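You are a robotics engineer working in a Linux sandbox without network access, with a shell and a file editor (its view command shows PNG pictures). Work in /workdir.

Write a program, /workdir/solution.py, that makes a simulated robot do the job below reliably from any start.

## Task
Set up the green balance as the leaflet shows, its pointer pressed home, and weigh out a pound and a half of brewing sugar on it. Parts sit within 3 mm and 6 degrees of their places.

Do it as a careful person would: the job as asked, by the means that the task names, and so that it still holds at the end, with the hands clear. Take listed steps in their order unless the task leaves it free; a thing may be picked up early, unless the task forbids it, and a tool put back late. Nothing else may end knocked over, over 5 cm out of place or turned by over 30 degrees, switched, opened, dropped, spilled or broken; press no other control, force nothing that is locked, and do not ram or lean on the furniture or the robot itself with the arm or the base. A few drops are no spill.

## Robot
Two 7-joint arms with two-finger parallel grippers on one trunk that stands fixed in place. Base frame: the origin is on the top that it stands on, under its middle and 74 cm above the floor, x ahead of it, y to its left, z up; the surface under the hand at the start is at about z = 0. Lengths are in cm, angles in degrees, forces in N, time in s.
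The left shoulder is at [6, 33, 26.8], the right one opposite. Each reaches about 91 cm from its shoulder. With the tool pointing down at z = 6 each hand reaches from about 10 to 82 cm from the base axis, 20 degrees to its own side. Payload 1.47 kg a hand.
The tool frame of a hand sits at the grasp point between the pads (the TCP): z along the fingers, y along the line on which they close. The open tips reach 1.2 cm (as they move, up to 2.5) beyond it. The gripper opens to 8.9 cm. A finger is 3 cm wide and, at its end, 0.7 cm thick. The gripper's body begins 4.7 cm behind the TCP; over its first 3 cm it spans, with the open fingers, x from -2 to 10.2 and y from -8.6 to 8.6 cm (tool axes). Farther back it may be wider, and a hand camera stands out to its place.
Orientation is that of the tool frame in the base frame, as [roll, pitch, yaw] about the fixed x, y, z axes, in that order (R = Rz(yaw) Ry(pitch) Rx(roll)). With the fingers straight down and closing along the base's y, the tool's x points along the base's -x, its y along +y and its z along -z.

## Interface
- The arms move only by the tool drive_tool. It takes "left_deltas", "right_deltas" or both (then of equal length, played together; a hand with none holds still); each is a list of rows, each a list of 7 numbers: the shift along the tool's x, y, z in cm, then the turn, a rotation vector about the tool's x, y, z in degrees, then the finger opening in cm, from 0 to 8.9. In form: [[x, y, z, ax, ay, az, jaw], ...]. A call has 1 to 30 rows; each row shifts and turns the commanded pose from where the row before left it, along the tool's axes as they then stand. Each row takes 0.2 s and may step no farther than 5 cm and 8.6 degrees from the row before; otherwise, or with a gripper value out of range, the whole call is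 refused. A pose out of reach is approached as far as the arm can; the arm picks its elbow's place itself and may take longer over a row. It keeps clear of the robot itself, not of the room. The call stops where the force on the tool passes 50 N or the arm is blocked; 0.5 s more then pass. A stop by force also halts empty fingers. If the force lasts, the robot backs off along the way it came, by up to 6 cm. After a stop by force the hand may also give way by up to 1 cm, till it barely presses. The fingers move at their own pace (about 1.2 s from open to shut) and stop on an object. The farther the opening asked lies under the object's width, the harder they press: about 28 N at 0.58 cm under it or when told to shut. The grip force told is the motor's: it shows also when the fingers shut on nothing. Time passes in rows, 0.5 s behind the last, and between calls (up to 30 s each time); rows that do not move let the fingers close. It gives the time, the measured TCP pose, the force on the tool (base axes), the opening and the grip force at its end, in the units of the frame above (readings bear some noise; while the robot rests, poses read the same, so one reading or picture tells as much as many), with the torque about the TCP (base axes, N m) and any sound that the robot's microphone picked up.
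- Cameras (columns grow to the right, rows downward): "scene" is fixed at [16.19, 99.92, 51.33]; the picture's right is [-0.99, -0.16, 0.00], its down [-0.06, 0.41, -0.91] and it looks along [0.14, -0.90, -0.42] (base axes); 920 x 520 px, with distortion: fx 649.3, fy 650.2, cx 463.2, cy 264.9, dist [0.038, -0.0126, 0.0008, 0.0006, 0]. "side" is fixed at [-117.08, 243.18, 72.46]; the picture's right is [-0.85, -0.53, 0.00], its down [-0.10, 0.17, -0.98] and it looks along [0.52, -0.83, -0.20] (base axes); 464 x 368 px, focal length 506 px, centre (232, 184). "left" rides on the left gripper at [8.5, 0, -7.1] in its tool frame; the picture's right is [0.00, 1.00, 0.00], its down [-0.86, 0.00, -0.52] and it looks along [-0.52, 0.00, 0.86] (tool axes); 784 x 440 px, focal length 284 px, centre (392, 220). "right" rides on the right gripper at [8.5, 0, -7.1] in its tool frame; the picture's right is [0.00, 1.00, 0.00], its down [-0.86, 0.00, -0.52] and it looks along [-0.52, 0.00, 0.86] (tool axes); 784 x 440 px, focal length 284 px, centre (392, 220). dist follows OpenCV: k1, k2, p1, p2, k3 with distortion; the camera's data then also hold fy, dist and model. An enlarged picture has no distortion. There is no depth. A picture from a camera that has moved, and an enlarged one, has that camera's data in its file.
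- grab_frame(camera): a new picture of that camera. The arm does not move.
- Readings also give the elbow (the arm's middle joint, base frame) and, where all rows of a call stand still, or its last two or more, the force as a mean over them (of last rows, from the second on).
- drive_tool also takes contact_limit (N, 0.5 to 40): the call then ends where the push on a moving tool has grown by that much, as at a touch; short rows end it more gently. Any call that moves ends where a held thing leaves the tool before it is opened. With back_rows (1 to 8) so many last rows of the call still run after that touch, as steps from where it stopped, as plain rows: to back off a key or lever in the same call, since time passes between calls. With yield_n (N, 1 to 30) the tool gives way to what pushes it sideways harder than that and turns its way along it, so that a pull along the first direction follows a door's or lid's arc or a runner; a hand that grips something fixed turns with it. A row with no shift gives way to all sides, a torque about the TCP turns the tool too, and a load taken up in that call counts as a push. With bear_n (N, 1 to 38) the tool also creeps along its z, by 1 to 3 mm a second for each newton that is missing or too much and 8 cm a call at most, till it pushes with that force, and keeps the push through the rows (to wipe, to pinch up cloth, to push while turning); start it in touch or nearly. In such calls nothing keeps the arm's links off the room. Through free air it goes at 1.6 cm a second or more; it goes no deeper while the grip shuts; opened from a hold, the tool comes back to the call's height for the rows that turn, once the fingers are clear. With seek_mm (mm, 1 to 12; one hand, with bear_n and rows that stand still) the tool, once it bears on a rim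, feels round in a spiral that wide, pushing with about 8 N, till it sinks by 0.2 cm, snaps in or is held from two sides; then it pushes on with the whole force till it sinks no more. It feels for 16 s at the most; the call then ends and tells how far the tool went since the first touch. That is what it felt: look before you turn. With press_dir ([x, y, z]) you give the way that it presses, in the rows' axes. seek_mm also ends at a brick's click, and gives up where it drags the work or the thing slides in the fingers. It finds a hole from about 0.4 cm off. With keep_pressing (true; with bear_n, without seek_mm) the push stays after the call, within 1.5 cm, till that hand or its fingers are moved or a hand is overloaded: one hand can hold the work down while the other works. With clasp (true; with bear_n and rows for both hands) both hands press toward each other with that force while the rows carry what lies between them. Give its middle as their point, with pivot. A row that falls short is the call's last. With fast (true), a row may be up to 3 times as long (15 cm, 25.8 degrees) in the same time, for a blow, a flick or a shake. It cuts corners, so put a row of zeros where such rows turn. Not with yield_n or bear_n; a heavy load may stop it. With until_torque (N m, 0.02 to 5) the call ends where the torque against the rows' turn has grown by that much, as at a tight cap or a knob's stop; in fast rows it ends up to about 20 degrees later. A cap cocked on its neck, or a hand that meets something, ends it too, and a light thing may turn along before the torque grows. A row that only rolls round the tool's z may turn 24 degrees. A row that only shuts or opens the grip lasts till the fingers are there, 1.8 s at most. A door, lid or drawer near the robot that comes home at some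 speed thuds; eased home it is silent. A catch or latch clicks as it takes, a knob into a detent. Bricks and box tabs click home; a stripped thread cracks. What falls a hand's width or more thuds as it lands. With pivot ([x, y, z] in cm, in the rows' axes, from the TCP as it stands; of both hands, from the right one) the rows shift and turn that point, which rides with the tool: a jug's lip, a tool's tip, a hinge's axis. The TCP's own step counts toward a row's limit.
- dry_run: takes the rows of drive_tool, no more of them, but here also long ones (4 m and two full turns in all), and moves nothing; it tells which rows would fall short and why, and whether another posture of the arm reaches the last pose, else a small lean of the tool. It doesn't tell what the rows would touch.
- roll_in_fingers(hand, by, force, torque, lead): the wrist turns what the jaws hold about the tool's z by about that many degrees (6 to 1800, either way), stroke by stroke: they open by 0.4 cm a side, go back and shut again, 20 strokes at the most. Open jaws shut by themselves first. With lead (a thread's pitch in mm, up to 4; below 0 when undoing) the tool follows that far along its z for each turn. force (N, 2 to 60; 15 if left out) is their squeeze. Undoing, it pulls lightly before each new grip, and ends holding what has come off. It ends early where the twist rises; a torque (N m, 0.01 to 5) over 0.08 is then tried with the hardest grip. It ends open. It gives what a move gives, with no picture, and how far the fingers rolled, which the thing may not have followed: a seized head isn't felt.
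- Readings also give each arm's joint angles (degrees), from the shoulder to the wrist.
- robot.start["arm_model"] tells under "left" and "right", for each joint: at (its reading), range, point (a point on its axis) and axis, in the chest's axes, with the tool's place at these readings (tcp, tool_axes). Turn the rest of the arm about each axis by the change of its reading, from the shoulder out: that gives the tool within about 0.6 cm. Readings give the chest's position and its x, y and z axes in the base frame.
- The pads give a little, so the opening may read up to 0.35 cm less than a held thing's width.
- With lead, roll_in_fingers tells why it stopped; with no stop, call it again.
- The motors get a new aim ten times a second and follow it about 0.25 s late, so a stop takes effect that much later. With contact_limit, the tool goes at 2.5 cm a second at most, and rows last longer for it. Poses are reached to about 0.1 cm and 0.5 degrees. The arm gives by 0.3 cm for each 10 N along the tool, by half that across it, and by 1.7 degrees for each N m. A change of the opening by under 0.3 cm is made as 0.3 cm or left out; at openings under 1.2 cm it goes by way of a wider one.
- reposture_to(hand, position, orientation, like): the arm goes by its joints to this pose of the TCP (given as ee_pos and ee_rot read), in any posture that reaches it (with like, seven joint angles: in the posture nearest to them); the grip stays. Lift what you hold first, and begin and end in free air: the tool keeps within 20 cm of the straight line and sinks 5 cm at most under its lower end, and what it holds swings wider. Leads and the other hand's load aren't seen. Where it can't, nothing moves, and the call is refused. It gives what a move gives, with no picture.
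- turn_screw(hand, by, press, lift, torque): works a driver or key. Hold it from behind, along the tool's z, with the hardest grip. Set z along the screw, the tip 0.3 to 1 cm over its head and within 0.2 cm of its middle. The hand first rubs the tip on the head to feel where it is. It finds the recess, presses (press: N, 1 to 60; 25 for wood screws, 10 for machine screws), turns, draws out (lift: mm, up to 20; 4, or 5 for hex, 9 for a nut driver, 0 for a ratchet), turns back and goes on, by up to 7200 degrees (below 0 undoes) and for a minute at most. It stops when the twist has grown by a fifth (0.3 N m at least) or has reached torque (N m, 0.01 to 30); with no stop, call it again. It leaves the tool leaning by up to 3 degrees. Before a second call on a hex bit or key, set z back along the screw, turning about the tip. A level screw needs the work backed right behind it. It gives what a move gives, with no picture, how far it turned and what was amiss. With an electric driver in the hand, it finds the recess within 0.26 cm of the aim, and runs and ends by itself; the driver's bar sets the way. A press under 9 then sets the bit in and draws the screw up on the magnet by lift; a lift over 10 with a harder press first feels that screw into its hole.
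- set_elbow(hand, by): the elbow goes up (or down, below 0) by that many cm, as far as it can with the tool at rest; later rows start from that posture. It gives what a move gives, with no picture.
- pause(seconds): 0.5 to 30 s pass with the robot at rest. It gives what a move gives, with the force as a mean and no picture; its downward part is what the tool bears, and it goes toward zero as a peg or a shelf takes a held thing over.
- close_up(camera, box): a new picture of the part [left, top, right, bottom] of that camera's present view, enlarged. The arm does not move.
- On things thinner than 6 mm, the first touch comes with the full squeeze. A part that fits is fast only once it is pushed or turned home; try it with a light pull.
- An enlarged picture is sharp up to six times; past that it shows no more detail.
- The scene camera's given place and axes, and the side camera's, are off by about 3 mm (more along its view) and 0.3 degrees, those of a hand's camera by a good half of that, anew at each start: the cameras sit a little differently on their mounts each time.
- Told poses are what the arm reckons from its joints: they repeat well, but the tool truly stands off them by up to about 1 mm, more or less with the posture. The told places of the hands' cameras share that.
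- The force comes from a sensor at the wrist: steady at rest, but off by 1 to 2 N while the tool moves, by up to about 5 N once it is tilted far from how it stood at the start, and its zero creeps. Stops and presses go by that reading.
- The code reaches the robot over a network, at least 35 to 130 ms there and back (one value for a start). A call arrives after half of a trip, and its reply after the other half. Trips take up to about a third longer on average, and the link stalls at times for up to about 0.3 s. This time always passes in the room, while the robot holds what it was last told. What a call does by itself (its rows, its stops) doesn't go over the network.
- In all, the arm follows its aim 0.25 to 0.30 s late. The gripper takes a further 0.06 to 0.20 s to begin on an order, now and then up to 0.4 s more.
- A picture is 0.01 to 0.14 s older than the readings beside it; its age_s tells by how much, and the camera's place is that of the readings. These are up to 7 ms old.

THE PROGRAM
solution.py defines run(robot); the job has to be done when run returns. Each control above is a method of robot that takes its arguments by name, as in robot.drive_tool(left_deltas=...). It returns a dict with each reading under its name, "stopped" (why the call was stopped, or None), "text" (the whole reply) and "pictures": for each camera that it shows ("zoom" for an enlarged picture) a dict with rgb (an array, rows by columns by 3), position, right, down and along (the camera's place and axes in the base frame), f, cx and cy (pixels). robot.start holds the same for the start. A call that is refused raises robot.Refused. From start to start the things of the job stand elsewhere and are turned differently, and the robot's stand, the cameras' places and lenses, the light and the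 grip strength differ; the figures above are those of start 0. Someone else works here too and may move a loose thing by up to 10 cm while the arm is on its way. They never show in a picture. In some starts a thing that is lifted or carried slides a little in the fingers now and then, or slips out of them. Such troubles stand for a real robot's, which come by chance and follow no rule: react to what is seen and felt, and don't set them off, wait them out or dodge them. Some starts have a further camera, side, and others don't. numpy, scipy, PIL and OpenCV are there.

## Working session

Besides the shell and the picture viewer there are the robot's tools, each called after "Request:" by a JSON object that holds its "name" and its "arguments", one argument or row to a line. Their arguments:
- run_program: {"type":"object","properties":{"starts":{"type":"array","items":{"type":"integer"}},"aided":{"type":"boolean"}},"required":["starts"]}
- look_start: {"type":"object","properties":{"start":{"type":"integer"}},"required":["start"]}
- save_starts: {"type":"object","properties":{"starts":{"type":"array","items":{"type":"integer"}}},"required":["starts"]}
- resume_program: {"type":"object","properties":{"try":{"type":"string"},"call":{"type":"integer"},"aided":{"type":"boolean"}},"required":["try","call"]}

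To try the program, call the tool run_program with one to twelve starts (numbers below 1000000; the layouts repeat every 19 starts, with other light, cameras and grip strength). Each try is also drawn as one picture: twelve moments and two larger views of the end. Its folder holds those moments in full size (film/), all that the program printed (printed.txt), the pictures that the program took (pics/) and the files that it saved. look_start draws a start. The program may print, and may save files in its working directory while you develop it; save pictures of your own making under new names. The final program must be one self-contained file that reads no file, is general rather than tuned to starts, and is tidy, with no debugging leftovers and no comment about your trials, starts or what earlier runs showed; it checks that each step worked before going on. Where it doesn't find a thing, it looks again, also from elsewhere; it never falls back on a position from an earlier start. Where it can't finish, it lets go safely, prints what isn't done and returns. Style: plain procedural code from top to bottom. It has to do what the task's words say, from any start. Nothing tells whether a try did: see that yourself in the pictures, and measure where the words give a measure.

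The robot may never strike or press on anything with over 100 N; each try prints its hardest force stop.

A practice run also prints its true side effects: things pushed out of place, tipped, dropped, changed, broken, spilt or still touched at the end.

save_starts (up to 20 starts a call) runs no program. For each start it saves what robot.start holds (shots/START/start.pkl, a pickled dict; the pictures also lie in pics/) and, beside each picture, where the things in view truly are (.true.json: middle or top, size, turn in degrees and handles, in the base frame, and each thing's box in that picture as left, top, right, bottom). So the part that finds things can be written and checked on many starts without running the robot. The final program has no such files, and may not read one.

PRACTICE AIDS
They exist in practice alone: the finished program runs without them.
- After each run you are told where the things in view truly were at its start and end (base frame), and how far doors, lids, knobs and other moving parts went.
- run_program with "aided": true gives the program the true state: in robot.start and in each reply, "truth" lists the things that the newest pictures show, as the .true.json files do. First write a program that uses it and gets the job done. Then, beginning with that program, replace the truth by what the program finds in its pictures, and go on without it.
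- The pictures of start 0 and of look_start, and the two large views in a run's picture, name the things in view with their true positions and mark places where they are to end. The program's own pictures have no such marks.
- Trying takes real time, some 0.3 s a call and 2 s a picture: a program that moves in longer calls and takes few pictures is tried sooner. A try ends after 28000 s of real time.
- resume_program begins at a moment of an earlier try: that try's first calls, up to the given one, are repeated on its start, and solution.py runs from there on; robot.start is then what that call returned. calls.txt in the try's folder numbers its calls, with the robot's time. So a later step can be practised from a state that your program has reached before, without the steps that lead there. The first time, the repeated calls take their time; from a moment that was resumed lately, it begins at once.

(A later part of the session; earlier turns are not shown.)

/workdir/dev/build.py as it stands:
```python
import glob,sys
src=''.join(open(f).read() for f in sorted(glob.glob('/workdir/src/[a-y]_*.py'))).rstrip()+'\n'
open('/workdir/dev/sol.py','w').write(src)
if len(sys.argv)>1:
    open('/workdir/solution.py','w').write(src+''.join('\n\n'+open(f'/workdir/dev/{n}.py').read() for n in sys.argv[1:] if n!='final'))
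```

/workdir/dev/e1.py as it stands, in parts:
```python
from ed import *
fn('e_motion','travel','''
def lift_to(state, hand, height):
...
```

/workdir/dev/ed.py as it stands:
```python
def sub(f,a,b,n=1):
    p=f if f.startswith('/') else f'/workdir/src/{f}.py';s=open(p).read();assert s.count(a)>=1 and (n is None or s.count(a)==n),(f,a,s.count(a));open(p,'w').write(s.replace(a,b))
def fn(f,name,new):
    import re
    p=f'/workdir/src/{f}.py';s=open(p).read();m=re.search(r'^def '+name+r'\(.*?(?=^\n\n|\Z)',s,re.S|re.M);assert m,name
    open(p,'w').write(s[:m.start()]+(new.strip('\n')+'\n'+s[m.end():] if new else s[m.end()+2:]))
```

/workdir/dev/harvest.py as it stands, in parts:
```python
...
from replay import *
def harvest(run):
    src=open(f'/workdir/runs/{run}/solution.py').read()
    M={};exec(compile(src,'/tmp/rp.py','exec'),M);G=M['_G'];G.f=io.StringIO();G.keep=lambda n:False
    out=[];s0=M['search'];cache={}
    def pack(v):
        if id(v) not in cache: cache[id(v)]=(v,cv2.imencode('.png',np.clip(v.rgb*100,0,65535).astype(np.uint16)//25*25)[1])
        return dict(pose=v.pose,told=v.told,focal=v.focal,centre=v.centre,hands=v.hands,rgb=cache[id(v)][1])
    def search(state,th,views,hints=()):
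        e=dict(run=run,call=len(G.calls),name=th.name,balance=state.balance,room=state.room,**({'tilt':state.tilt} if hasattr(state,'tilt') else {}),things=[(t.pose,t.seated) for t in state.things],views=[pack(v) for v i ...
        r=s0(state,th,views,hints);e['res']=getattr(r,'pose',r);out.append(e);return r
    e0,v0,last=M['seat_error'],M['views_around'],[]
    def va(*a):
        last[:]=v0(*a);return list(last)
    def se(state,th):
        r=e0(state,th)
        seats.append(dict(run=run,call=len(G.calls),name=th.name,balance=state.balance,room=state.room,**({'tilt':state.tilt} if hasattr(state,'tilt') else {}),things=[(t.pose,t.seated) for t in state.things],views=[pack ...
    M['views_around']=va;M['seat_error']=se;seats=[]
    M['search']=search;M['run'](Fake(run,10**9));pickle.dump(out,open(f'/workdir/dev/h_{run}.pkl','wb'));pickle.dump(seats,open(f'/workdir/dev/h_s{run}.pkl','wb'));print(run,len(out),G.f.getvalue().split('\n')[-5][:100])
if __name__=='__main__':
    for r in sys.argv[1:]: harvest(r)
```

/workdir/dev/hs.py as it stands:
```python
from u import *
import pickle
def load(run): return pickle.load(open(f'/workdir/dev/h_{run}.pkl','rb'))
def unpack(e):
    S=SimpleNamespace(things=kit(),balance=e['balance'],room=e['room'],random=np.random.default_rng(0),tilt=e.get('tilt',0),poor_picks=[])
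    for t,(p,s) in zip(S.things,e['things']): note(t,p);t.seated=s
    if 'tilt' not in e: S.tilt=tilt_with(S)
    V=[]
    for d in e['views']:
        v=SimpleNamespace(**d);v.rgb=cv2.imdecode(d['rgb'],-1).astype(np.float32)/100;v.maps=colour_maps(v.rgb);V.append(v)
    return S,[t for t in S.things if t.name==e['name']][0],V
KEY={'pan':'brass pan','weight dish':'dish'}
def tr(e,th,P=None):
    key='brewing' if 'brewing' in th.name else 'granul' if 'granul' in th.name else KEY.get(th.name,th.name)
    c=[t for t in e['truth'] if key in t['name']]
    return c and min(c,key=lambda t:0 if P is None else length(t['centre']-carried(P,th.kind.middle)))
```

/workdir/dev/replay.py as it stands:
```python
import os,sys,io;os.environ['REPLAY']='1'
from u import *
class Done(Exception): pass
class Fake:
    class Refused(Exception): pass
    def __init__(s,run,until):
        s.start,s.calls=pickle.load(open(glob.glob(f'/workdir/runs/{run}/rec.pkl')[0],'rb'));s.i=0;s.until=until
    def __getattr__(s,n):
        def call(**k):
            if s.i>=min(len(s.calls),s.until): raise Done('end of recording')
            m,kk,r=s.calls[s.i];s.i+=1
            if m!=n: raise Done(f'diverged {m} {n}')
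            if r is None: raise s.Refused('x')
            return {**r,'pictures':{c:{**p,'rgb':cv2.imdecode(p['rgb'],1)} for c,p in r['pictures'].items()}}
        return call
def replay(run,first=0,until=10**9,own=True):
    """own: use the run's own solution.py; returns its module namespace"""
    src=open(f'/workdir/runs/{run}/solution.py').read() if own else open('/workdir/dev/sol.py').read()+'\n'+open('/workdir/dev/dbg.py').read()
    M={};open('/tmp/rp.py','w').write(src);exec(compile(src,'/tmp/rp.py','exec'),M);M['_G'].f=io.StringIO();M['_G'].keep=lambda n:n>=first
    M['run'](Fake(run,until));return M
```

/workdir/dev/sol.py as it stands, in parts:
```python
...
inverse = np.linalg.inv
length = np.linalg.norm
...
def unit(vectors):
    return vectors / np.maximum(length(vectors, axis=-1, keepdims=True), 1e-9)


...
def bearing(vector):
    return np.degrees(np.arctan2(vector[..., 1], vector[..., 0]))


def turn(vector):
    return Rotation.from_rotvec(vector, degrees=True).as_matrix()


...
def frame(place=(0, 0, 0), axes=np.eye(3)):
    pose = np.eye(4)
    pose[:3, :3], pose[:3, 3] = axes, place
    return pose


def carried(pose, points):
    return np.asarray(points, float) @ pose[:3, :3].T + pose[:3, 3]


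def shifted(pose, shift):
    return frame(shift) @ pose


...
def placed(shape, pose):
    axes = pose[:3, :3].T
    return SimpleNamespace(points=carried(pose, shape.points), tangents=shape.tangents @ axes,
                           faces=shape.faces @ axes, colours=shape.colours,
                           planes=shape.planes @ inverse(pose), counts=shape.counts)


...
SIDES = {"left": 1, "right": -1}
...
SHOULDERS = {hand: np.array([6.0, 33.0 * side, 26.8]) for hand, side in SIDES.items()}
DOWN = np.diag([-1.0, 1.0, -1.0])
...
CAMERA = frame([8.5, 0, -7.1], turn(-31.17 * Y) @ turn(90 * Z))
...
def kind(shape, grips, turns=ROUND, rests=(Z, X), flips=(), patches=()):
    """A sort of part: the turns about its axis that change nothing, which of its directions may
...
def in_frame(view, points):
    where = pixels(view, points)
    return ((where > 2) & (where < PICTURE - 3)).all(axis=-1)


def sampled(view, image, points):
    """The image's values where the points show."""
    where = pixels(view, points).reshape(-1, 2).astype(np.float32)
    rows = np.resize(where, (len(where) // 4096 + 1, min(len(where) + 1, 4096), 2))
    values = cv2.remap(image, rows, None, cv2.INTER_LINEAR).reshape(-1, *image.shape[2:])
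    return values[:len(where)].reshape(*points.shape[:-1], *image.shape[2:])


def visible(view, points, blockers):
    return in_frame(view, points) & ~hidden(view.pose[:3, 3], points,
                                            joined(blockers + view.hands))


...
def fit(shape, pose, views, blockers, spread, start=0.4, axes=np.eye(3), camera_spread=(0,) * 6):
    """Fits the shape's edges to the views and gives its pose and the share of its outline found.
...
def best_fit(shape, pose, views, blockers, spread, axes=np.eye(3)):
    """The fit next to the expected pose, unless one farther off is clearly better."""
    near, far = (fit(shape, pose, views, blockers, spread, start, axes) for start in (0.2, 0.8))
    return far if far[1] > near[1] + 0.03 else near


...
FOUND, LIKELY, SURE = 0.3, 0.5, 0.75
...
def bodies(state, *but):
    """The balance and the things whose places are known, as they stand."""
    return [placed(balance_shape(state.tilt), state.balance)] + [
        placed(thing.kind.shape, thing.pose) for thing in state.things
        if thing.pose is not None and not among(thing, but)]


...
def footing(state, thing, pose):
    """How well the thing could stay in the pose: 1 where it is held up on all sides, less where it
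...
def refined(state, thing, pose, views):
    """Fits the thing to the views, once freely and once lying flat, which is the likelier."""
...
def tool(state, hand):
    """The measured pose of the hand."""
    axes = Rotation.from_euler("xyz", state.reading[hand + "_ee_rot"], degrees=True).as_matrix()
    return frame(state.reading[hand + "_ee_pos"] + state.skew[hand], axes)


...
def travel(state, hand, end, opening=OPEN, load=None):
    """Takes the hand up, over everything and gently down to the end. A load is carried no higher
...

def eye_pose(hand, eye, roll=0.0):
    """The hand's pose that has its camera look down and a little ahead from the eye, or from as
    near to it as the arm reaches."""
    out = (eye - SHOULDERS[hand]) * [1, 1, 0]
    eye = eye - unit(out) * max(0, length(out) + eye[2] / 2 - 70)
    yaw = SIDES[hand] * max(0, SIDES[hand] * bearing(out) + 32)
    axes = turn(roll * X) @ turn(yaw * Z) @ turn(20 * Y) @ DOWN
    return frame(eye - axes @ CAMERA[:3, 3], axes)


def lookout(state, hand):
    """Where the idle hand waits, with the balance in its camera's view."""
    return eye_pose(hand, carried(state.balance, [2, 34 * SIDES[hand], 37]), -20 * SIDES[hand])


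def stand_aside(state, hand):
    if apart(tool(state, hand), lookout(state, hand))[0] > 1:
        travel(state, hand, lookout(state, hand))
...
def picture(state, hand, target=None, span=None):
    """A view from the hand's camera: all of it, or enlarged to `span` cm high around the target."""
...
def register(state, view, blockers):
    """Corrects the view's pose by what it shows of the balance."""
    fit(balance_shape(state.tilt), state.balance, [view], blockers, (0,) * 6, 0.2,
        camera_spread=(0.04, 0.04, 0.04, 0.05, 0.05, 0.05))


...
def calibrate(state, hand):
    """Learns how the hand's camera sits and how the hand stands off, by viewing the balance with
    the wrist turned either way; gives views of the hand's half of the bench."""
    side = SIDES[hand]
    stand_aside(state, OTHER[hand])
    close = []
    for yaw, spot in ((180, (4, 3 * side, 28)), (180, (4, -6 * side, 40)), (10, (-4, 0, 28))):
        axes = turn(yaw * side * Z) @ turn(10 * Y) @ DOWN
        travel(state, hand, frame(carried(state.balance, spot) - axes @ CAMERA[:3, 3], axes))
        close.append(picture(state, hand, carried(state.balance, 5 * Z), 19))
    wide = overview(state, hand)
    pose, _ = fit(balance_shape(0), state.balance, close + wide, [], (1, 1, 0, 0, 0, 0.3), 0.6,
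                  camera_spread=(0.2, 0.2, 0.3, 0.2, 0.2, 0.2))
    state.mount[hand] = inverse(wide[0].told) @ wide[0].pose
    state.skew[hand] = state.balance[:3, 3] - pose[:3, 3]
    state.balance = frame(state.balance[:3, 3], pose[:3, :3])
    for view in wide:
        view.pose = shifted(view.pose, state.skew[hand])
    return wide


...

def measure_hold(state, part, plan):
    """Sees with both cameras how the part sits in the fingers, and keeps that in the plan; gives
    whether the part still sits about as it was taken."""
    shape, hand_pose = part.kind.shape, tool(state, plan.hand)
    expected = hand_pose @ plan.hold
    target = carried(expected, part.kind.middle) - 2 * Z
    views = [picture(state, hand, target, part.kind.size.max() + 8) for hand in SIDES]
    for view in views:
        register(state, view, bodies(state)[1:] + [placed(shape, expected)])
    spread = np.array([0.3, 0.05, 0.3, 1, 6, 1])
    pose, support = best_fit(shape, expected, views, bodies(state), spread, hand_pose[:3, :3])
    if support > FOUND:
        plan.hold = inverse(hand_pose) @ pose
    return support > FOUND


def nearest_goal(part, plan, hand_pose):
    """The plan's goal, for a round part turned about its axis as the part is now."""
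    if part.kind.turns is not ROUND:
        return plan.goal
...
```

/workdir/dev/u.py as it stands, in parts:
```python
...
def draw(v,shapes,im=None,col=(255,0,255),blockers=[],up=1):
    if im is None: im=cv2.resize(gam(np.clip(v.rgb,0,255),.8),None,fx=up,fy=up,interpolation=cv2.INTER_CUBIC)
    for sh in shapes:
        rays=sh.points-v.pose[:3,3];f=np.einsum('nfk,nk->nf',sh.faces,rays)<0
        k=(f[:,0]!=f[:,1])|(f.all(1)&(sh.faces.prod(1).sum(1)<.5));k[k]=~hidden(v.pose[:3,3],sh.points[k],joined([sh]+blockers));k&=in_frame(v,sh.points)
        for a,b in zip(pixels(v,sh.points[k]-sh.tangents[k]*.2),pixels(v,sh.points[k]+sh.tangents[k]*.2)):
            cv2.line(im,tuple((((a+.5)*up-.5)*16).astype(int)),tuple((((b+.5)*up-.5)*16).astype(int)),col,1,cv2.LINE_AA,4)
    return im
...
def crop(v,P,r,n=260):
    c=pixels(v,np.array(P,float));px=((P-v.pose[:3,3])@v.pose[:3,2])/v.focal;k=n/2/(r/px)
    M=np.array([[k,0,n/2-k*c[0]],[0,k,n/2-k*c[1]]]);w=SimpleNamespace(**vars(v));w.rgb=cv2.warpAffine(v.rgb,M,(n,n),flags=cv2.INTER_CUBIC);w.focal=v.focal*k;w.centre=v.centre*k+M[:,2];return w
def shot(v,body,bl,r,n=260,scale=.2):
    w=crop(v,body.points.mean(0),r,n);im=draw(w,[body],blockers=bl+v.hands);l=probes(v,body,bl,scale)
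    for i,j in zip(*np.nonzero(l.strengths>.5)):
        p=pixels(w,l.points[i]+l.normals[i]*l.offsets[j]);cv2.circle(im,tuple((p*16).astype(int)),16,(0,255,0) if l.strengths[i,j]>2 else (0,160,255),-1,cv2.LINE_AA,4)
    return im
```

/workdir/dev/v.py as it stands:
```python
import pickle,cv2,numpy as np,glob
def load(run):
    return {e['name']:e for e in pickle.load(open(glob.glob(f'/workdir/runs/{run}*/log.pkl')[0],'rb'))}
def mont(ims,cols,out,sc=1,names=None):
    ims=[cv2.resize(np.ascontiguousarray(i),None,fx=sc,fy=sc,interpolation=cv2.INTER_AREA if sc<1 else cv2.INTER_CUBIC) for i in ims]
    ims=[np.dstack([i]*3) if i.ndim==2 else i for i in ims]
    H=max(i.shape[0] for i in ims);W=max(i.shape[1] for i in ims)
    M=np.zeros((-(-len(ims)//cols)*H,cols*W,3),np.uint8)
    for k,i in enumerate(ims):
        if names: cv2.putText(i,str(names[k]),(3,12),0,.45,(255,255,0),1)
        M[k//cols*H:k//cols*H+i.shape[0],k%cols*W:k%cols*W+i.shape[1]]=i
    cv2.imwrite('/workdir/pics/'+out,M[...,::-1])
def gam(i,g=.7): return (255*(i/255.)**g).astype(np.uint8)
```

```bash
cd /workdir && cp -r src src_bak3 && cd dev && cat > /tmp/e.py <<'EOF'
from ed import *
fn('e_motion','eye_pose','''
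def camera_at(eye, axes):
    """The hand's pose with these axes that has its camera at the eye."""
    return frame(eye - axes @ CAMERA[:3, 3], axes)


def eye_pose(hand, eye):
    """The hand's pose that has its camera look down and a little ahead from the eye, or from as
    near to it as the arm reaches."""
    out = (eye - SHOULDERS[hand]) * [1, 1, 0]
    yaw = SIDES[hand] * max(0, SIDES[hand] * bearing(out) + 32)
    return camera_at(eye - unit(out) * max(0, length(out) + eye[2] / 2 - 70),
                     turn(yaw * Z) @ turn(20 * Y) @ DOWN)
''')
fn('e_motion','lookout','''
def lookout(state, hand):
    """Where the idle hand waits, with the balance in its camera's view."""
    side = SIDES[hand]
    return camera_at(carried(state.balance, [9, 34 * side, 36]),
                     turn(-30 * side * X) @ turn(180 * Z) @ turn(10 * Y) @ DOWN)
''')
sub('f_look','''        travel(state, hand, frame(carried(state.balance, spot) - axes @ CAMERA[:3, 3], axes))''','''        travel(state, hand, camera_at(carried(state.balance, spot), axes))''')
fn('h_steps','measure_hold','''
def measure_hold(state, part, plan):
    """Sees with both cameras how the part sits in the fingers, where it may have slid down, and
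    keeps that in the plan; gives whether the part still sits about as it was taken."""
    shape, hand_pose = part.kind.shape, tool(state, plan.hand)
    axes, expected, blockers = hand_pose[:3, :3], hand_pose @ plan.hold, bodies(state)
    target = carried(expected, part.kind.middle) - 2 * Z
    views = [picture(state, hand, target, part.kind.size.max() + 8) for hand in SIDES]
    for view in views:
        register(state, view, blockers[1:] + [placed(shape, expected)])
    fits = [best_fit(shape, shifted(expected, -slide * axes @ (axes[2] * [1, 0, 1])), views,
                     blockers, (0.3, 0.05, 0.3, 1, 6, 1), axes) for slide in (0, 0.6, 1.2, 1.8)]
    pose, support = max(fits, key=lambda result: result[1] + 0.05 * (result is fits[0]))
    shown = sum(visible(view, carried(pose, shape.points), blockers).mean() for view in views)
    if support < FOUND * min(shown, 1):
        return False
    plan.hold = inverse(hand_pose) @ pose
    return True
''')
EOF
python /tmp/e.py 2>&1 || (cp /tmp/e.py e_tmp.py && python e_tmp.py); python build.py; cat t_plan.py t_trav.py t_hs.py u.py | cut -c1-250
```

```text
Traceback (most recent call last):
  File "/tmp/e.py", line 1, in <module>
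    from ed import *
ModuleNotFoundError: No module named 'ed'
from u import *
import pickle
def truth(st):
    T={}
    for f in glob.glob(f'/workdir/shots/{st}/pics/*.true.json'):
        for t in json.load(open(f))['things']: T[t['name'],tuple(np.round(t['centre']))]=t
    return list(T.values())
KEY={'pan':'brass pan','weight dish':'dish'}
class Kin:
    Refused=KeyError
    def __init__(s):
        s.start=pickle.load(open('/workdir/dev/start.pkl','rb'));s.r=dict(s.start,stopped=None);s.S=SimpleNamespace(robot=s,skew={h:np.zeros(3) for h in SIDES});s.trace=[];s.n=0
    def dry_run(s,**k): return {'text':''}
    def put(s,h,q,P):
        s.r[h+'_joint angles']=list(q);s.r[h+'_ee_pos']=list(P[:3,3]);s.r[h+'_ee_rot']=list(Rotation.from_matrix(P[:3,:3]).as_euler('xyz',True));s.trace.append((h,q,P))
    def reposture_to(s,hand,like,**k):
        s.n+=1
        for q in np.linspace(s.r[hand+'_joint angles'],like,7)[1:]: s.put(hand,q,arm_at(s.S,hand,q).hand)
        return s.r
    def drive_tool(s,**k):
        s.n+=1;h='left' if 'left_deltas' in k else 'right';P=toolof(s.r,h)
        for row in k[h+'_deltas']:
            P=P@frame(row[:3],turn(row[3:6]));s.put(h,posture(s.S,h,P,np.array(s.r[h+'_joint angles'])),P)
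        return s.r
def mkstate(st):
    T=truth(st);B=np.array([t for t in T if t['name']=='balance beam'][0]['centre'])*[1,1,0]
    S=SimpleNamespace(things=kit(),tilt=0,poor_picks=[],random=np.random.default_rng(0),balance=frame(B),robot=Kin(),skew={h:np.zeros(3) for h in SIDES},opening={h:OPEN for h in SIDES});S.reading=S.robot.r
    S.room=placed(joined([LEAFLET,box('',[41,60],[-90,90],[-5,90],30),box('',[-90,90],[-80,-62],[-5,90],30)]),S.balance)
    for th in S.things:
        key='brewing' if 'brewing' in th.name else 'granul' if 'granul' in th.name else KEY.get(th.name,th.name)
        c=[t for t in T if key in t['name']]
        if c:
            t=c[0];T.remove(t);k=th.kind
            if t['tilt']>60:
                R=turn(Z*(t['yaw']-90*(key=='pointer')))@turn(Y*90);P=frame(t['centre']-R@k.middle,R)
            else: P=truepose(t,k)
            note(th,P if 'plate' in th.name else laid_flat(S,k,P))
    return S
hs=lambda P:'lean %.0f@%.0f cam %.0f'%(length(swing(Z,-P[:3,2])),bearing(-P[:3,2]),bearing(P[:3,0]))
if __name__=='__main__':
  for st in map(int,sys.argv[1:]):
    S=mkstate(st);print('==',st)
    for th in S.things:
        if not th.seat: continue
        take_handiest(S,th)
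        if th.pose is not None:
            t=time.time();p=plan_move(S,th,th.pose,seat_goals(S,th),HARD)
            d=lambda p:p and '%s %.1f w%.1f o%.1f pick %s place %s z%.2f in %s up %s'%(p.hand[0],p.cost,p.width,p.opening,hs(p.pick),hs(p.goal@inverse(p.hold)),p.goal[2,3],p.way_in.round(0),p.way_up.round(0))
            if not p or p.cost>1.5 or time.time()-t>5: print(th.name[:10],'%.0fs'%(time.time()-t),d(p))
            if not p or p.cost>EASY:
                t=time.time();q=plan_relay(S,th);print('   relay %.0fs'%(time.time()-t),d(q),q and q.goal[:3,3])
                if not q and not p: t=time.time();q=plan_nudge(S,th);print('   nudge %.0fs'%(time.time()-t),d(q),q and q.goal[:3,3]);o,q=plan_clearing(S,th);print('   clear',o.name,d(q))
        th.seated=True;note(th,seat_pose(S,th));tip_beam(S,tilt_with(S))
from t_plan import *
def go(S,h,end,tag,opening=OPEN,load=None):
    R=S.robot;R.trace=[];R.n=0;t=time.time();st=travel(S,h,end,opening,load);t=time.time()-t
    mv=load or hand_shape(opening);ob=bodies(S)+fixtures(S,h)
    g=min([gap(placed(mv,P),ob) for _,q,P in R.trace],default=9);lo=[carried(P,mv.points)[:,2].min() for _,q,P in R.trace] or [0]
    A=[arm_at(S,h,q).places for _,q,P in R.trace];el=max([SIDES[h]*a[3,1] for a in A],default=0);wr=min([distances(a[5:],joined(bodies(S)+[S.room])).min() for a in A],default=9)
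    if g<.5:
        G=np.array([[gap(placed(mv,P),[o]) for o in ob] for _,q,P in R.trace]);i,j=np.unravel_index(G.argmin(),G.shape);tag+=' at %d/%d obst %d/%d'%(i,len(G),j,len(ob))
    N.append(R.n);T.append(t)
    if g<.8 or el>36 or wr<6 or R.n>11 or st: print(' ',tag,h,'calls',R.n,'gap %.1f low %.1f..%.1f elbow %.1f wrist %.1f %.1fs'%(g,min(lo),max(lo),el,wr,t),st or '')
for st in map(int,sys.argv[1:]):
    S=mkstate(st);print('==',st);N=[];T=[]
    for th in S.things:
        if not th.seat: continue
        take_handiest(S,th)
        for _ in range(2 if th.pose is not None else 0):
            p=plan_move(S,th,th.pose,seat_goals(S,th),HARD);relay=not p or p.cost>EASY
            if relay: p=plan_relay(S,th) or p
            if not p: print('  no plan',th.name);break
            go(S,p.hand,shifted(p.pick,p.way_in+2*Z),th.name[:9]+' to',p.opening)
            move(S,p.hand,p.pick);move(S,p.hand,shifted(p.pick,p.way_up));th.pose=None
            d=2.6*Z if relay else th.seat.approach+(th.seat.mouth-th.seat.place[2]+2)*Z
            go(S,p.hand,shifted(p.goal@inverse(p.hold),d),th.name[:9]+' carry',load=loaded_hand(th,p))
            note(th,p.goal);move(S,p.hand,shifted(p.goal@inverse(p.hold),6*Z));go(S,p.hand,lookout(S,p.hand),th.name[:9]+' away')
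            if not relay: break
        th.seated=True;note(th,seat_pose(S,th));tip_beam(S,tilt_with(S))
    print('calls',np.mean(N),'time',np.mean(T))
from hs import *
L=[];r0=sol.refined
def rf(*a):
    r=r0(*a);L.extend(r);return r
sol.refined=rf
for run in sys.argv[1:]:
  for e in load(run):
    S,th,V=unpack(e);L.clear();P=search(S,th,V,e['hints']).pose;e['res']=getattr(e['res'],'pose',e['res']);t=tr(e,th,P)
    sc=np.array([max([d.score for d in L if d.flat == f], default=0) for f in (True, False)])
    tilt=None if P is None else length(swing(P[:3,2],Z))
    d=None if P is None or e['res'] is None else length(carried(P,th.kind.middle)-carried(e['res'],th.kind.middle))
    if d is None or d>.15 or sc[0]<sc[1]+.03 or sc.max()<.55: print(run,e['call'],len(V),th.name[:10],sc,'tilt',tilt and round(tilt),t and t['tilt'],'d',d and round(d,2),flush=True)
import sys,os,json,time;sys.path.insert(0,'/workdir/dev')
os.system('python /workdir/dev/build.py')
from v import *
import sol
from sol import *
np.set_printoptions(precision=2,suppress=True,linewidth=170)
STS=(19,21,22,24,26,29,31,33,34,35,36,37)
def toolof(r,h): return frame(r[h+'_ee_pos'],Rotation.from_euler('xyz',r[h+'_ee_rot'],degrees=True).as_matrix())
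def mkview(e,white,mount=np.eye(4)):
    v=view_of(e['pic'],white,mount);v.hands=[placed(hand_shape(round(e['read'][h+'_width'],1)),toolof(e['read'],h)) for h in SIDES if h+'_width' in e['read']];return v
def trueB(d): return np.array([t for e in d.values() for t in e['truth'] if t['name']=='balance beam'][0]['centre'])*[1,1,0]
def whiteof(e,B):
    v=view_of(e['pic'],np.ones(3),np.eye(4));g=B+corners(np.arange(-10,20),np.arange(-38,38),[.9]);c=sampled(v,v.rgb,g[in_frame(v,g)])+1;return np.median(c/c[:,1:2],0)
def draw(v,shapes,im=None,col=(255,0,255),blockers=[],up=1):
    if im is None: im=cv2.resize(gam(np.clip(v.rgb,0,255),.8),None,fx=up,fy=up,interpolation=cv2.INTER_CUBIC)
    for sh in shapes:
        rays=sh.points-v.pose[:3,3];f=np.einsum('nfk,nk->nf',sh.faces,rays)<0
        k=(f[:,0]!=f[:,1])|(f.all(1)&(sh.faces.prod(1).sum(1)<.5));k[k]=~hidden(v.pose[:3,3],sh.points[k],joined([sh]+blockers));k&=in_frame(v,sh.points)
        for a,b in zip(pixels(v,sh.points[k]-sh.tangents[k]*.2),pixels(v,sh.points[k]+sh.tangents[k]*.2)):
            cv2.line(im,tuple((((a+.5)*up-.5)*16).astype(int)),tuple((((b+.5)*up-.5)*16).astype(int)),col,1,cv2.LINE_AA,4)
    return im
NAMES=[('granulated',pack_kind('blue',9.6))]+[('brewing',pack_kind('orange',11.8))]*3+[('brass pan',pan_kind()),('dish',dish_kind()),('one-pound',weight_kind(2.9,2.5)),('half-pound weight',weight_kind(2.3,2)),('quarter',weight_kind(1.8,1.7)),('pointe
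def truepose(t,k):
    R=turn(Z*(t['yaw']+(90 if k.size[0]!=k.size[1] and abs(k.size[0]-k.size[1])>1 else 0)))
    return frame(t['centre']-R@k.middle,R)
def crop(v,P,r,n=260):
    c=pixels(v,np.array(P,float));px=((P-v.pose[:3,3])@v.pose[:3,2])/v.focal;k=n/2/(r/px)
    M=np.array([[k,0,n/2-k*c[0]],[0,k,n/2-k*c[1]]]);w=SimpleNamespace(**vars(v));w.rgb=cv2.warpAffine(v.rgb,M,(n,n),flags=cv2.INTER_CUBIC);w.focal=v.focal*k;w.centre=v.centre*k+M[:,2];return w
def shot(v,body,bl,r,n=260,scale=.2):
    w=crop(v,body.points.mean(0),r,n);im=draw(w,[body],blockers=bl+v.hands);l=probes(v,body,bl,scale)
    for i,j in zip(*np.nonzero(l.strengths>.5)):
        p=pixels(w,l.points[i]+l.normals[i]*l.offsets[j]);cv2.circle(im,tuple((p*16).astype(int)),16,(0,255,0) if l.strengths[i,j]>2 else (0,160,255),-1,cv2.LINE_AA,4)
    return im
```

```bash
cd /workdir/dev && rm -f e_tmp.py && grep -n "camera_at" sol.py && (timeout 550 python t_trav.py 0 1 2 3 4 5 6 7 8 > /tmp/a.txt 2>&1 & timeout 550 python t_trav.py 9 10 11 12 13 14 15 16 17 18 > /tmp/b.txt 2>&1; wait; cat /tmp/a.txt /tmp/b.txt | cut -c1-150)
```

```text
923:def camera_at(eye, axes):
933:    return camera_at(eye - unit(out) * max(0, length(out) + eye[2] / 2 - 70),
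940:    return camera_at(carried(state.balance, [9, 34 * side, 36]),
1030:        travel(state, hand, camera_at(carried(state.balance, spot), axes))
== 0
  no plan pointer
  half-poun carry left calls 15 gap 1.3 low 3.5..16.0 elbow 34.0 wrist 13.6 1.0s 
calls 5.814814814814815 time 0.3080749688325105
== 1
  pointer carry right calls 13 gap 1.5 low 3.5..15.6 elbow 34.1 wrist 9.2 0.6s 
  pointer to right calls 8 gap 0.7 low 7.1..26.0 elbow 34.2 wrist 7.5 0.4s 
  pointer carry right calls 9 gap 0.7 low 6.4..17.0 elbow 33.3 wrist 7.5 0.4s 
calls 5.733333333333333 time 0.36214604377746584
== 2
  pointer carry left calls 5 gap 0.6 low 3.5..11.0 elbow 34.0 wrist 7.9 0.2s 
  pointer carry left calls 14 gap 1.0 low 3.8..17.2 elbow 34.9 wrist 9.9 0.5s 
calls 6.033333333333333 time 0.381984281539917
== 3
  pointer away left calls 10 gap 0.7 low 16.0..27.0 elbow 34.5 wrist 13.5 0.6s 
calls 5.222222222222222 time 0.31175503024348505
== 4
  pointer carry at 83/95 obst 12/14 left calls 16 gap -0.4 low 6.4..17.3 elbow 35.0 wrist 9.1 0.7s 
  pointer away at 8/45 obst 13/15 left calls 8 gap 0.1 low 15.4..26.9 elbow 34.4 wrist 13.9 0.6s 
calls 5.407407407407407 time 0.3186681270599365
== 5
calls 5.5 time 0.27576750914255777
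== 6
calls 5.233333333333333 time 0.3319387912750244
== 7
  pointer carry left calls 14 gap 0.6 low 5.2..16.6 elbow 34.4 wrist 12.8 0.5s 
  pointer away left calls 8 gap 0.6 low 15.9..27.0 elbow 34.7 wrist 15.0 0.8s 
calls 6.37037037037037 time 0.3035676832552309
== 8
  weight di carry left calls 12 gap 1.5 low 5.2..17.7 elbow 34.3 wrist 14.4 0.4s 
calls 5.518518518518518 time 0.26367933661849413
== 9
  pointer away right calls 14 gap 1.5 low 15.4..27.0 elbow 35.0 wrist 9.4 0.9s 
calls 6.444444444444445 time 0.3328568052362513
== 10
  pointer away right calls 6 gap 0.7 low 9.5..27.6 elbow 33.2 wrist 9.7 0.5s 
  pointer away right calls 10 gap 0.8 low 13.1..26.9 elbow 34.6 wrist 11.1 0.5s 
calls 5.666666666666667 time 0.28045504887898765
== 11
  pointer carry at 69/81 obst 12/14 left calls 14 gap -0.4 low 3.8..17.5 elbow 35.0 wrist 8.8 1.0s 
  pointer away at 14/51 obst 13/15 left calls 9 gap 0.1 low 13.9..26.8 elbow 34.4 wrist 13.9 0.4s 
calls 5.2592592592592595 time 0.3027899441895662
== 12
  pointer to left calls 12 gap 1.5 low 6.2..26.0 elbow 34.3 wrist 15.1 0.7s 
  pan to right calls 6 gap 1.5 low 8.7..27.3 elbow 36.7 wrist 12.5 0.3s 
calls 6.0606060606060606 time 0.3085815400788278
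== 13
  pointer to at 49/56 obst 11/15 right calls 8 gap 0.4 low 7.1..26.2 elbow 34.3 wrist 11.3 0.5s 
  pointer carry at 0/120 obst 10/14 right calls 20 gap 0.5 low 6.8..30.3 elbow 34.3 wrist 9.1 1.0s 
  pointer away right calls 12 gap 1.5 low 16.2..37.6 elbow 36.3 wrist 11.4 0.9s 
calls 5.888888888888889 time 0.37468872246918855
== 14
calls 5.37037037037037 time 0.3312515241128427
== 15
  pan carry at 21/114 obst 0/14 right calls 19 gap -0.2 low 4.3..16.0 elbow 34.5 wrist 12.1 0.5s 
calls 6.0 time 0.34075592182300707
== 16
  no plan pointer
calls 4.458333333333333 time 0.2601010302702586
== 17
  pointer away left calls 9 gap 0.5 low 9.3..27.2 elbow 34.9 wrist 9.7 0.6s 
  pointer carry left calls 12 gap 1.3 low 4.0..17.1 elbow 34.2 wrist 13.1 1.1s 
calls 5.393939393939394 time 0.3908781644069787
== 18
calls 5.555555555555555 time 0.32693119402284976
```

```bash
cd /workdir/dev && sed -i 's/def harvest(run):/def harvest(run,until=10**9):/; s/Fake(run,10\*\*9)/Fake(run,until)/; s/for r in sys.argv\[1:\]: harvest(r)/for r in sys.argv[1:]: harvest(r.split(":")[0],*map(int,r.split(":")[1:]))/' harvest.py && (timeout 500 python harvest.py 016_start88:100 & timeout 500 python harvest.py 016_start89:100; wait); for r in 88 89; do grep -n "plate" ../runs/016_start$r/log.txt | head -14 | cut -c1-200; head -3 ../runs/016_start$r/log.txt | cut -c1-260; done
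```

```text
CRASH
016_start89 13 
CRASH
016_start88 13 
14:[73]  search scale plate [45.57 22.17  3.83] tilt 1 yaw 180 sup [0.   0.69]  14s
16:[86]  search scale plate None sup [0. 0.] TRUE [([45.5, 22.5, 3.8], 0)] 3s
17:[95]  search scale plate [30.53 58.07  0.2 ] tilt 90 yaw 90 sup [0.57 0.51] err [-14.97  35.57  -3.6 ] true tilt 0 yaw -90.0 7s
18:[113]  search scale plate [27.92 54.84  3.72] tilt 1 yaw -90 sup [0.   0.35] err [-17.58  32.34  -0.08] true tilt 0 yaw -90.0 6s
19:[130]  search scale plate [27.88 54.83  3.69] tilt 1 yaw -90 sup [0.   0.36] err [-17.62  32.33  -0.11] true tilt 0 yaw -90.0 7s
20:[161]  search scale plate [45.55 22.2   3.77] tilt 1 yaw 180 sup [0.   0.66]  11s
21:[177]  search scale plate None sup [0. 0.] TRUE [([45.5, 22.5, 3.8], 0)] 1s
22:[186]  search scale plate [30.61 58.24  0.2 ] tilt 90 yaw 90 sup [0.44 0.37] err [-14.89  35.74  -3.6 ] true tilt 0 yaw -90.0 5s
23:[198]  search scale plate None sup [0. 0.] TRUE [([45.5, 22.5, 3.8], 0)] 5s
24:[234]  search scale plate [45.54 22.26  3.77] tilt 1 yaw 180 sup [0.49 0.71]  14s
25:[251]  search scale plate None sup [0. 0.] TRUE [([45.5, 22.5, 3.8], 0)] 3s
26:[253]  plan scale plate 0s left cost 0.0 w 0.4 open 2.6 pick [27.85 54.8   6.06] lean 1@-133 cam 0 place [33.31 14.66 13.68] lean 0@-82 cam -90 goal [33.31 14.66  8.4 ] in [0. 0. 4.] up [0. 0. 4.]
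28:[284]  search scale plate None sup [0. 0.] TRUE [([45.5, 22.5, 3.8], 0)] 5s
29:[300]  search scale plate None sup [0. 0.] TRUE [([45.5, 22.5, 3.8], 0)] 6s
[10] balance True [30.51 14.66  0.  ] 0.43 0.43 0.43 0.42 0.42 0.41 {'left': array([1.16, 1.  , 0.9 ]), 'right': array([1.08, 1.  , 0.92])}
[38] cal right [ 0.01 -0.13  0.13] [ 0.02 -0.02  0.12] skew [ 0.05 -0.41 -0.  ] yaw 0.02 0.53
[73] cal left [ 0.24  0.09 -0.15] [-0.07  0.16  0.11] skew [ 0.03 -0.36 -0.  ] yaw 0.08 0.54
14:[71]  search scale plate [45.41 16.89  3.79] tilt 1 yaw 180 sup [0.   0.77]  7s
16:[81]  search scale plate None sup [0. 0.] TRUE [([45.5, 17.5, 3.8], 0)] 2s
17:[89]  search scale plate [31.98 49.53  3.81] tilt 1 yaw -91 sup [0.47 0.59] err [-13.52  32.03   0.01] true tilt 0 yaw -90.0 8s
18:[105]  search scale plate [23.28 49.53  3.7 ] tilt 3 yaw 90 sup [0.   0.35] err [-22.22  32.03  -0.1 ] true tilt 0 yaw -90.0 7s
19:[118]  search scale plate [23.51 49.5   3.78] tilt 1 yaw 90 sup [0.   0.31] err [-21.99  32.    -0.02] true tilt 0 yaw -90.0 7s
20:[142]  search scale plate [45.32 16.89  3.86] tilt 1 yaw -0 sup [0.   0.66]  14s
21:[155]  search scale plate [45.38 16.89  3.91] tilt 0 yaw 0 sup [0.   0.78] err [-0.12 -0.61  0.11] true tilt 0 yaw -90.0 1s
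22:[157]  plan scale plate 0s left cost 0.0 w 0.4 open 2.6 pick [45.38 16.9   6.29] lean 0@90 cam -90 place [33.15  9.4  13.68] lean 0@123 cam -90 goal [33.15  9.4   8.4 ] in [0. 0. 4.] up [0. 0. 4.]
27:[192] == scale plate True tries 1 t=292
[10] balance True [30.35  9.4   0.  ] 0.40 0.40 0.41 0.42 0.42 0.42 {'left': array([1.15, 1.  , 0.94]), 'right': array([1.05, 1.  , 0.98])}
[38] cal right [ 0.28  0.23 -0.34] [0.12 0.09 0.14] skew [-0.18 -0.59 -0.  ] yaw -0.08 0.57
[71] cal left [-0.02 -0.02 -0.18] [ 0.   -0.07 -0.01] skew [-0.12 -0.7   0.  ] yaw -0.01 0.53
```

```bash
cd /workdir/dev && grep -n "def mont\|def gam" -A6 v.py | cut -c1-200; cat > /tmp/t.py <<'EOF'
import sys;sys.path.insert(0,'/workdir/dev')
from hs import *
ims=[]
for run,call in (('016_start88',86),('016_start89',81)):
    e=[e for e in load(run) if e['call']==call and 'plate' in e['name']][0]
    S,th,V=unpack(e);P=e['hints'][0]
    r=refined(S,th,P,V);print([x.score for x in r])
    print(fit(th.kind.shape,P,V,bodies(S,th),(1,1,.6,10,10,20),.2)[1],fit(th.kind.shape,P,V,bodies(S,th),(1,1,.6,10,10,20),.8)[1],footing(S,th,P),footing(S,th,r[0].pose),carried(inverse(S.balance)@r[0].pose,th.kind.middle))
    for v in V:
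        ims.append(shot(v,placed(th.kind.shape,r[0].pose),bodies(S,th),6))
    for v in V:
        w=SimpleNamespace(**vars(v));w.rgb=np.dstack([v.maps['cream']]*3)*255;ims.append(draw(crop(w,carried(P,th.kind.middle),6),[]))
cv2.imwrite('/workdir/pics/m1.png',np.vstack([np.hstack(ims[:6]),np.hstack(ims[6:])])[...,::-1])
EOF
python /tmp/t.py
```

```text
4:def mont(ims,cols,out,sc=1,names=None):
5-    ims=[cv2.resize(np.ascontiguousarray(i),None,fx=sc,fy=sc,interpolation=cv2.INTER_AREA if sc<1 else cv2.INTER_CUBIC) for i in ims]
6-    ims=[np.dstack([i]*3) if i.ndim==2 else i for i in ims]
7-    H=max(i.shape[0] for i in ims);W=max(i.shape[1] for i in ims)
8-    M=np.zeros((-(-len(ims)//cols)*H,cols*W,3),np.uint8)
9-    for k,i in enumerate(ims):
10-        if names: cv2.putText(i,str(names[k]),(3,12),0,.45,(255,255,0),1)
--
13:def gam(i,g=.7): return (255*(i/255.)**g).astype(np.uint8)
[np.float64(0.0), np.float64(0.0)]
0.6936164787431313 0.6894988200447899 1.0 0.0 [15.04  7.53  2.34]
[np.float64(0.0), np.float64(0.0)]
0.5123122667954628 0.6974893949623643 1.0 0.0 [15.03  7.43  2.33]
```

View /workdir/pics/m1.png

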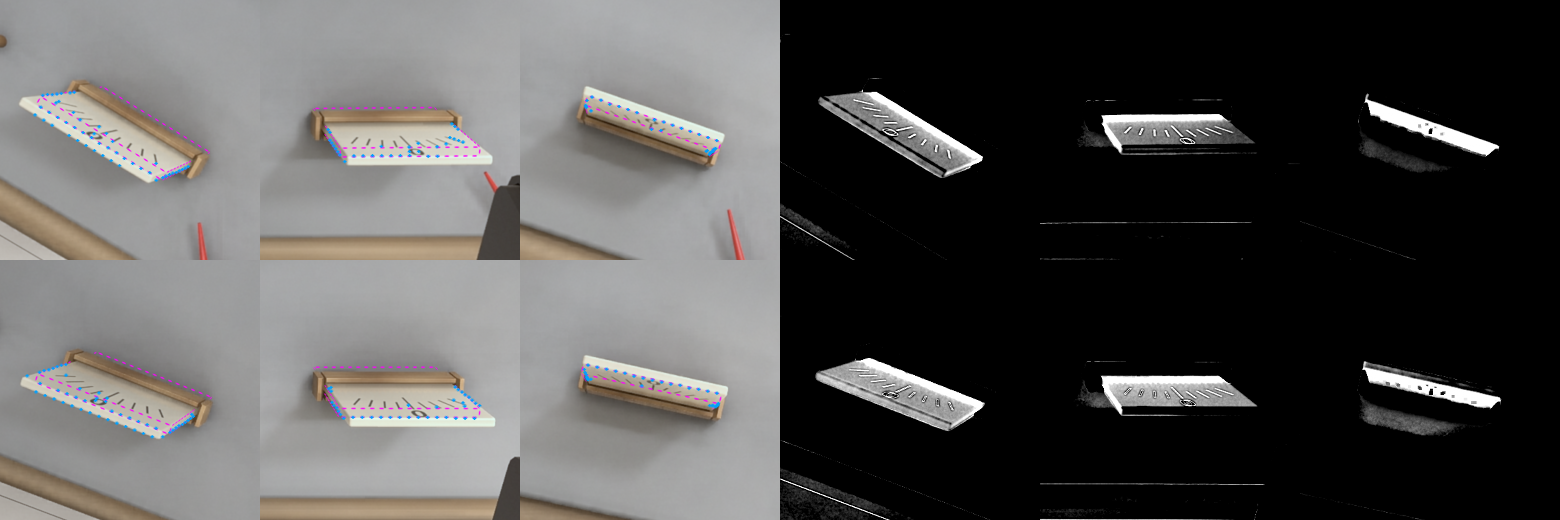

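```bash
cd /workdir/dev && cat > /tmp/t.py <<'EOF'
import sys;sys.path.insert(0,'/workdir/dev')
from hs import *
for run,call,W in (('016_start88',86,[1.16,1,.9]),('016_start89',81,[1.15,1,.94])):
    e=[e for e in load(run) if e['call']==call and 'plate' in e['name']][0]
    S,th,V=unpack(e);P=S.balance@frame([15,7.5,.9])
    for v in V[:2]:
        for p in ([0,0,5.8],[.2,2,5.5],[.2,2.5,4],[.2,2.5,2],[3,0,0],[-4,4,0]):
            c=sampled(v,v.rgb,carried(P,[p]))[0];r,g,b=np.log(c+8);print(p,(c*W).round(),c.round(),'%.3f %.3f'%(r-g,g-b))
        print()
EOF
python /tmp/t.py; for f in ../runs/01[2-6]*/log.txt; do head -1 $f | sed 's/.*{//; s/array//g' ; done | sort -u
```

```text
[0, 0, 5.8] [253. 217. 177.] [219. 217. 197.] 0.007 0.092
[0.2, 2, 5.5] [255. 218. 179.] [219. 218. 199.] 0.006 0.089
[0.2, 2.5, 4] [237. 201. 165.] [204. 201. 184.] 0.014 0.089
[0.2, 2.5, 2] [227. 190. 156.] [196. 190. 173.] 0.028 0.091
[3, 0, 0] [126. 108.  96.] [109. 108. 106.] 0.004 0.017
[-4, 4, 0] [171. 148. 134.] [147. 148. 149.] -0.004 -0.006

[0, 0, 5.8] [255. 222. 183.] [220. 222. 204.] -0.010 0.083
[0.2, 2, 5.5] [255. 228. 190.] [220. 228. 211.] -0.034 0.075
[0.2, 2.5, 4] [242. 207. 172.] [209. 207. 191.] 0.008 0.080
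[0.2, 2.5, 2] [200. 166. 136.] [172. 166. 151.] 0.033 0.093
[3, 0, 0] [140. 120. 107.] [120. 120. 119.] 0.003 0.011
[-4, 4, 0] [174. 151. 137.] [150. 151. 152.] -0.005 -0.010

[0, 0, 5.8] [234. 197. 168.] [204. 197. 179.] 0.029 0.097
[0.2, 2, 5.5] [237. 201. 172.] [206. 201. 183.] 0.026 0.092
[0.2, 2.5, 4] [205. 173. 149.] [178. 173. 158.] 0.030 0.084
[0.2, 2.5, 2] [200. 169. 145.] [174. 169. 154.] 0.031 0.086
[3, 0, 0] [126. 109. 100.] [110. 109. 106.] 0.007 0.025
[-4, 4, 0] [160. 139. 131.] [139. 139. 139.] 0.001 -0.005

[0, 0, 5.8] [253. 231. 198.] [220. 231. 210.] -0.046 0.090
[0.2, 2, 5.5] [255. 236. 202.] [222. 236. 215.] -0.058 0.089
[0.2, 2.5, 4] [233. 196. 169.] [203. 196. 180.] 0.034 0.080
[0.2, 2.5, 2] [221. 187. 161.] [192. 187. 171.] 0.025 0.087
[3, 0, 0] [155. 134. 123.] [135. 134. 131.] 0.007 0.020
[-4, 4, 0] [175. 153. 144.] [153. 153. 153.] -0.006 0.002

'left': ([0.92, 1.  , 0.98]), 'right': ([1.05, 1.  , 0.93])}
'left': ([0.98, 1.  , 1.01]), 'right': ([1.03, 1.  , 0.99])}
'left': ([1.  , 1.  , 1.05]), 'right': ([1.04, 1.  , 1.  ])}
'left': ([1.03, 1.  , 0.98]), 'right': ([1.07, 1.  , 0.94])}
'left': ([1.04, 1.  , 0.96]), 'right': ([1.02, 1.  , 0.99])}
'left': ([1.05, 1.  , 0.97]), 'right': ([1.03, 1.  , 0.98])}
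'left': ([1.06, 1.  , 0.92]), 'right': ([1.04, 1.  , 0.97])}
'left': ([1.06, 1.  , 0.94]), 'right': ([1.01, 1.  , 0.97])}
'left': ([1.06, 1.  , 0.94]), 'right': ([1.09, 1.  , 0.93])}
'left': ([1.06, 1.  , 0.95]), 'right': ([1.05, 1.  , 0.97])}
'left': ([1.06, 1.  , 0.96]), 'right': ([1.2 , 1.  , 0.91])}
'left': ([1.07, 1.  , 0.93]), 'right': ([1.09, 1.  , 0.94])}
'left': ([1.07, 1.  , 0.95]), 'right': ([1.02, 1.  , 0.96])}
'left': ([1.07, 1.  , 0.95]), 'right': ([1.08, 1.  , 0.93])}
'left': ([1.09, 1.  , 0.91]), 'right': ([1.1 , 1.  , 0.93])}
'left': ([1.09, 1.  , 0.92]), 'right': ([1.04, 1.  , 0.93])}
'left': ([1.09, 1.  , 0.92]), 'right': ([1.04, 1.  , 0.94])}
'left': ([1.09, 1.  , 0.94]), 'right': ([1.06, 1.  , 0.94])}
'left': ([1.1 , 1.  , 0.92]), 'right': ([1.06, 1.  , 0.94])}
'left': ([1.11, 1.  , 0.9 ]), 'right': ([1.08, 1.  , 0.92])}
'left': ([1.11, 1.  , 0.91]), 'right': ([1.07, 1.  , 0.92])}
'left': ([1.11, 1.  , 0.92]), 'right': ([1.1 , 1.  , 0.94])}
'left': ([1.13, 1.  , 0.89]), 'right': ([1.07, 1.  , 0.91])}
'left': ([1.15, 1.  , 0.94]), 'right': ([1.05, 1.  , 0.98])}
'left': ([1.16, 1.  , 0.9 ]), 'right': ([1.08, 1.  , 0.92])}
```

```bash
cd /workdir/dev && cat > /tmp/t.py <<'EOF'
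import sys;sys.path.insert(0,'/workdir/dev')
from hs import *
ims=[]
for run,call,W in (('016_start88',95,[1.16,1,.9]),('016_start89',89,[1.15,1,.94])):
    e=[e for e in load(run) if e['call']==call and 'plate' in e['name']][0]
    S,th,V=unpack(e)
    v=V[0]
    for p in ([0,43,0],[5,45,0],[10,50,0],[-5,42,0],[-15,20,0],[25,30,0],[30,0,0]):
        q=carried(S.balance,[p])
        if in_frame(v,q)[0]:
            c=sampled(v,v.rgb,q)[0];r,g,b=np.log(c+8);print(p,(c*W).round(),c.round(),'%.3f %.3f'%(r-g,g-b))
    ims+= [draw(v,[placed(th.kind.shape,e['res'])]),(v.maps['cream']*255).astype(np.uint8)]
mont(ims,2,'m1',.9)
EOF
python /tmp/t.py; sed -n 10,12p v.py
```

```text
[5, 45, 0] [246. 184. 126.] [212. 184. 140.] 0.135 0.257
[25, 30, 0] [240. 184. 131.] [207. 184. 145.] 0.114 0.222
[30, 0, 0] [225. 190. 164.] [194. 190. 182.] 0.018 0.039
[25, 30, 0] [256. 219. 166.] [222. 219. 177.] 0.016 0.204
[30, 0, 0] [56. 45. 40.] [49. 45. 43.] 0.065 0.039
        if names: cv2.putText(i,str(names[k]),(3,12),0,.45,(255,255,0),1)
        M[k//cols*H:k//cols*H+i.shape[0],k%cols*W:k%cols*W+i.shape[1]]=i
    cv2.imwrite('/workdir/pics/'+out,M[...,::-1])Traceback (most recent call last):
  File "/tmp/t.py", line 13, in <module>
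    mont(ims,2,'m1',.9)
    ~~~~^^^^^^^^^^^^^^^
  File "/workdir/dev/v.py", line 12, in mont
    cv2.imwrite('/workdir/pics/'+out,M[...,::-1])
    ~~~~~~~~~~~^^^^^^^^^^^^^^^^^^^^^^^^^^^^^^^^^^
cv2.error: OpenCV(4.12.0) /io/opencv/modules/imgcodecs/src/loadsave.cpp:1051: error: (-2:Unspecified error) could not find a writer for the specified extension in function 'imwrite_'
```

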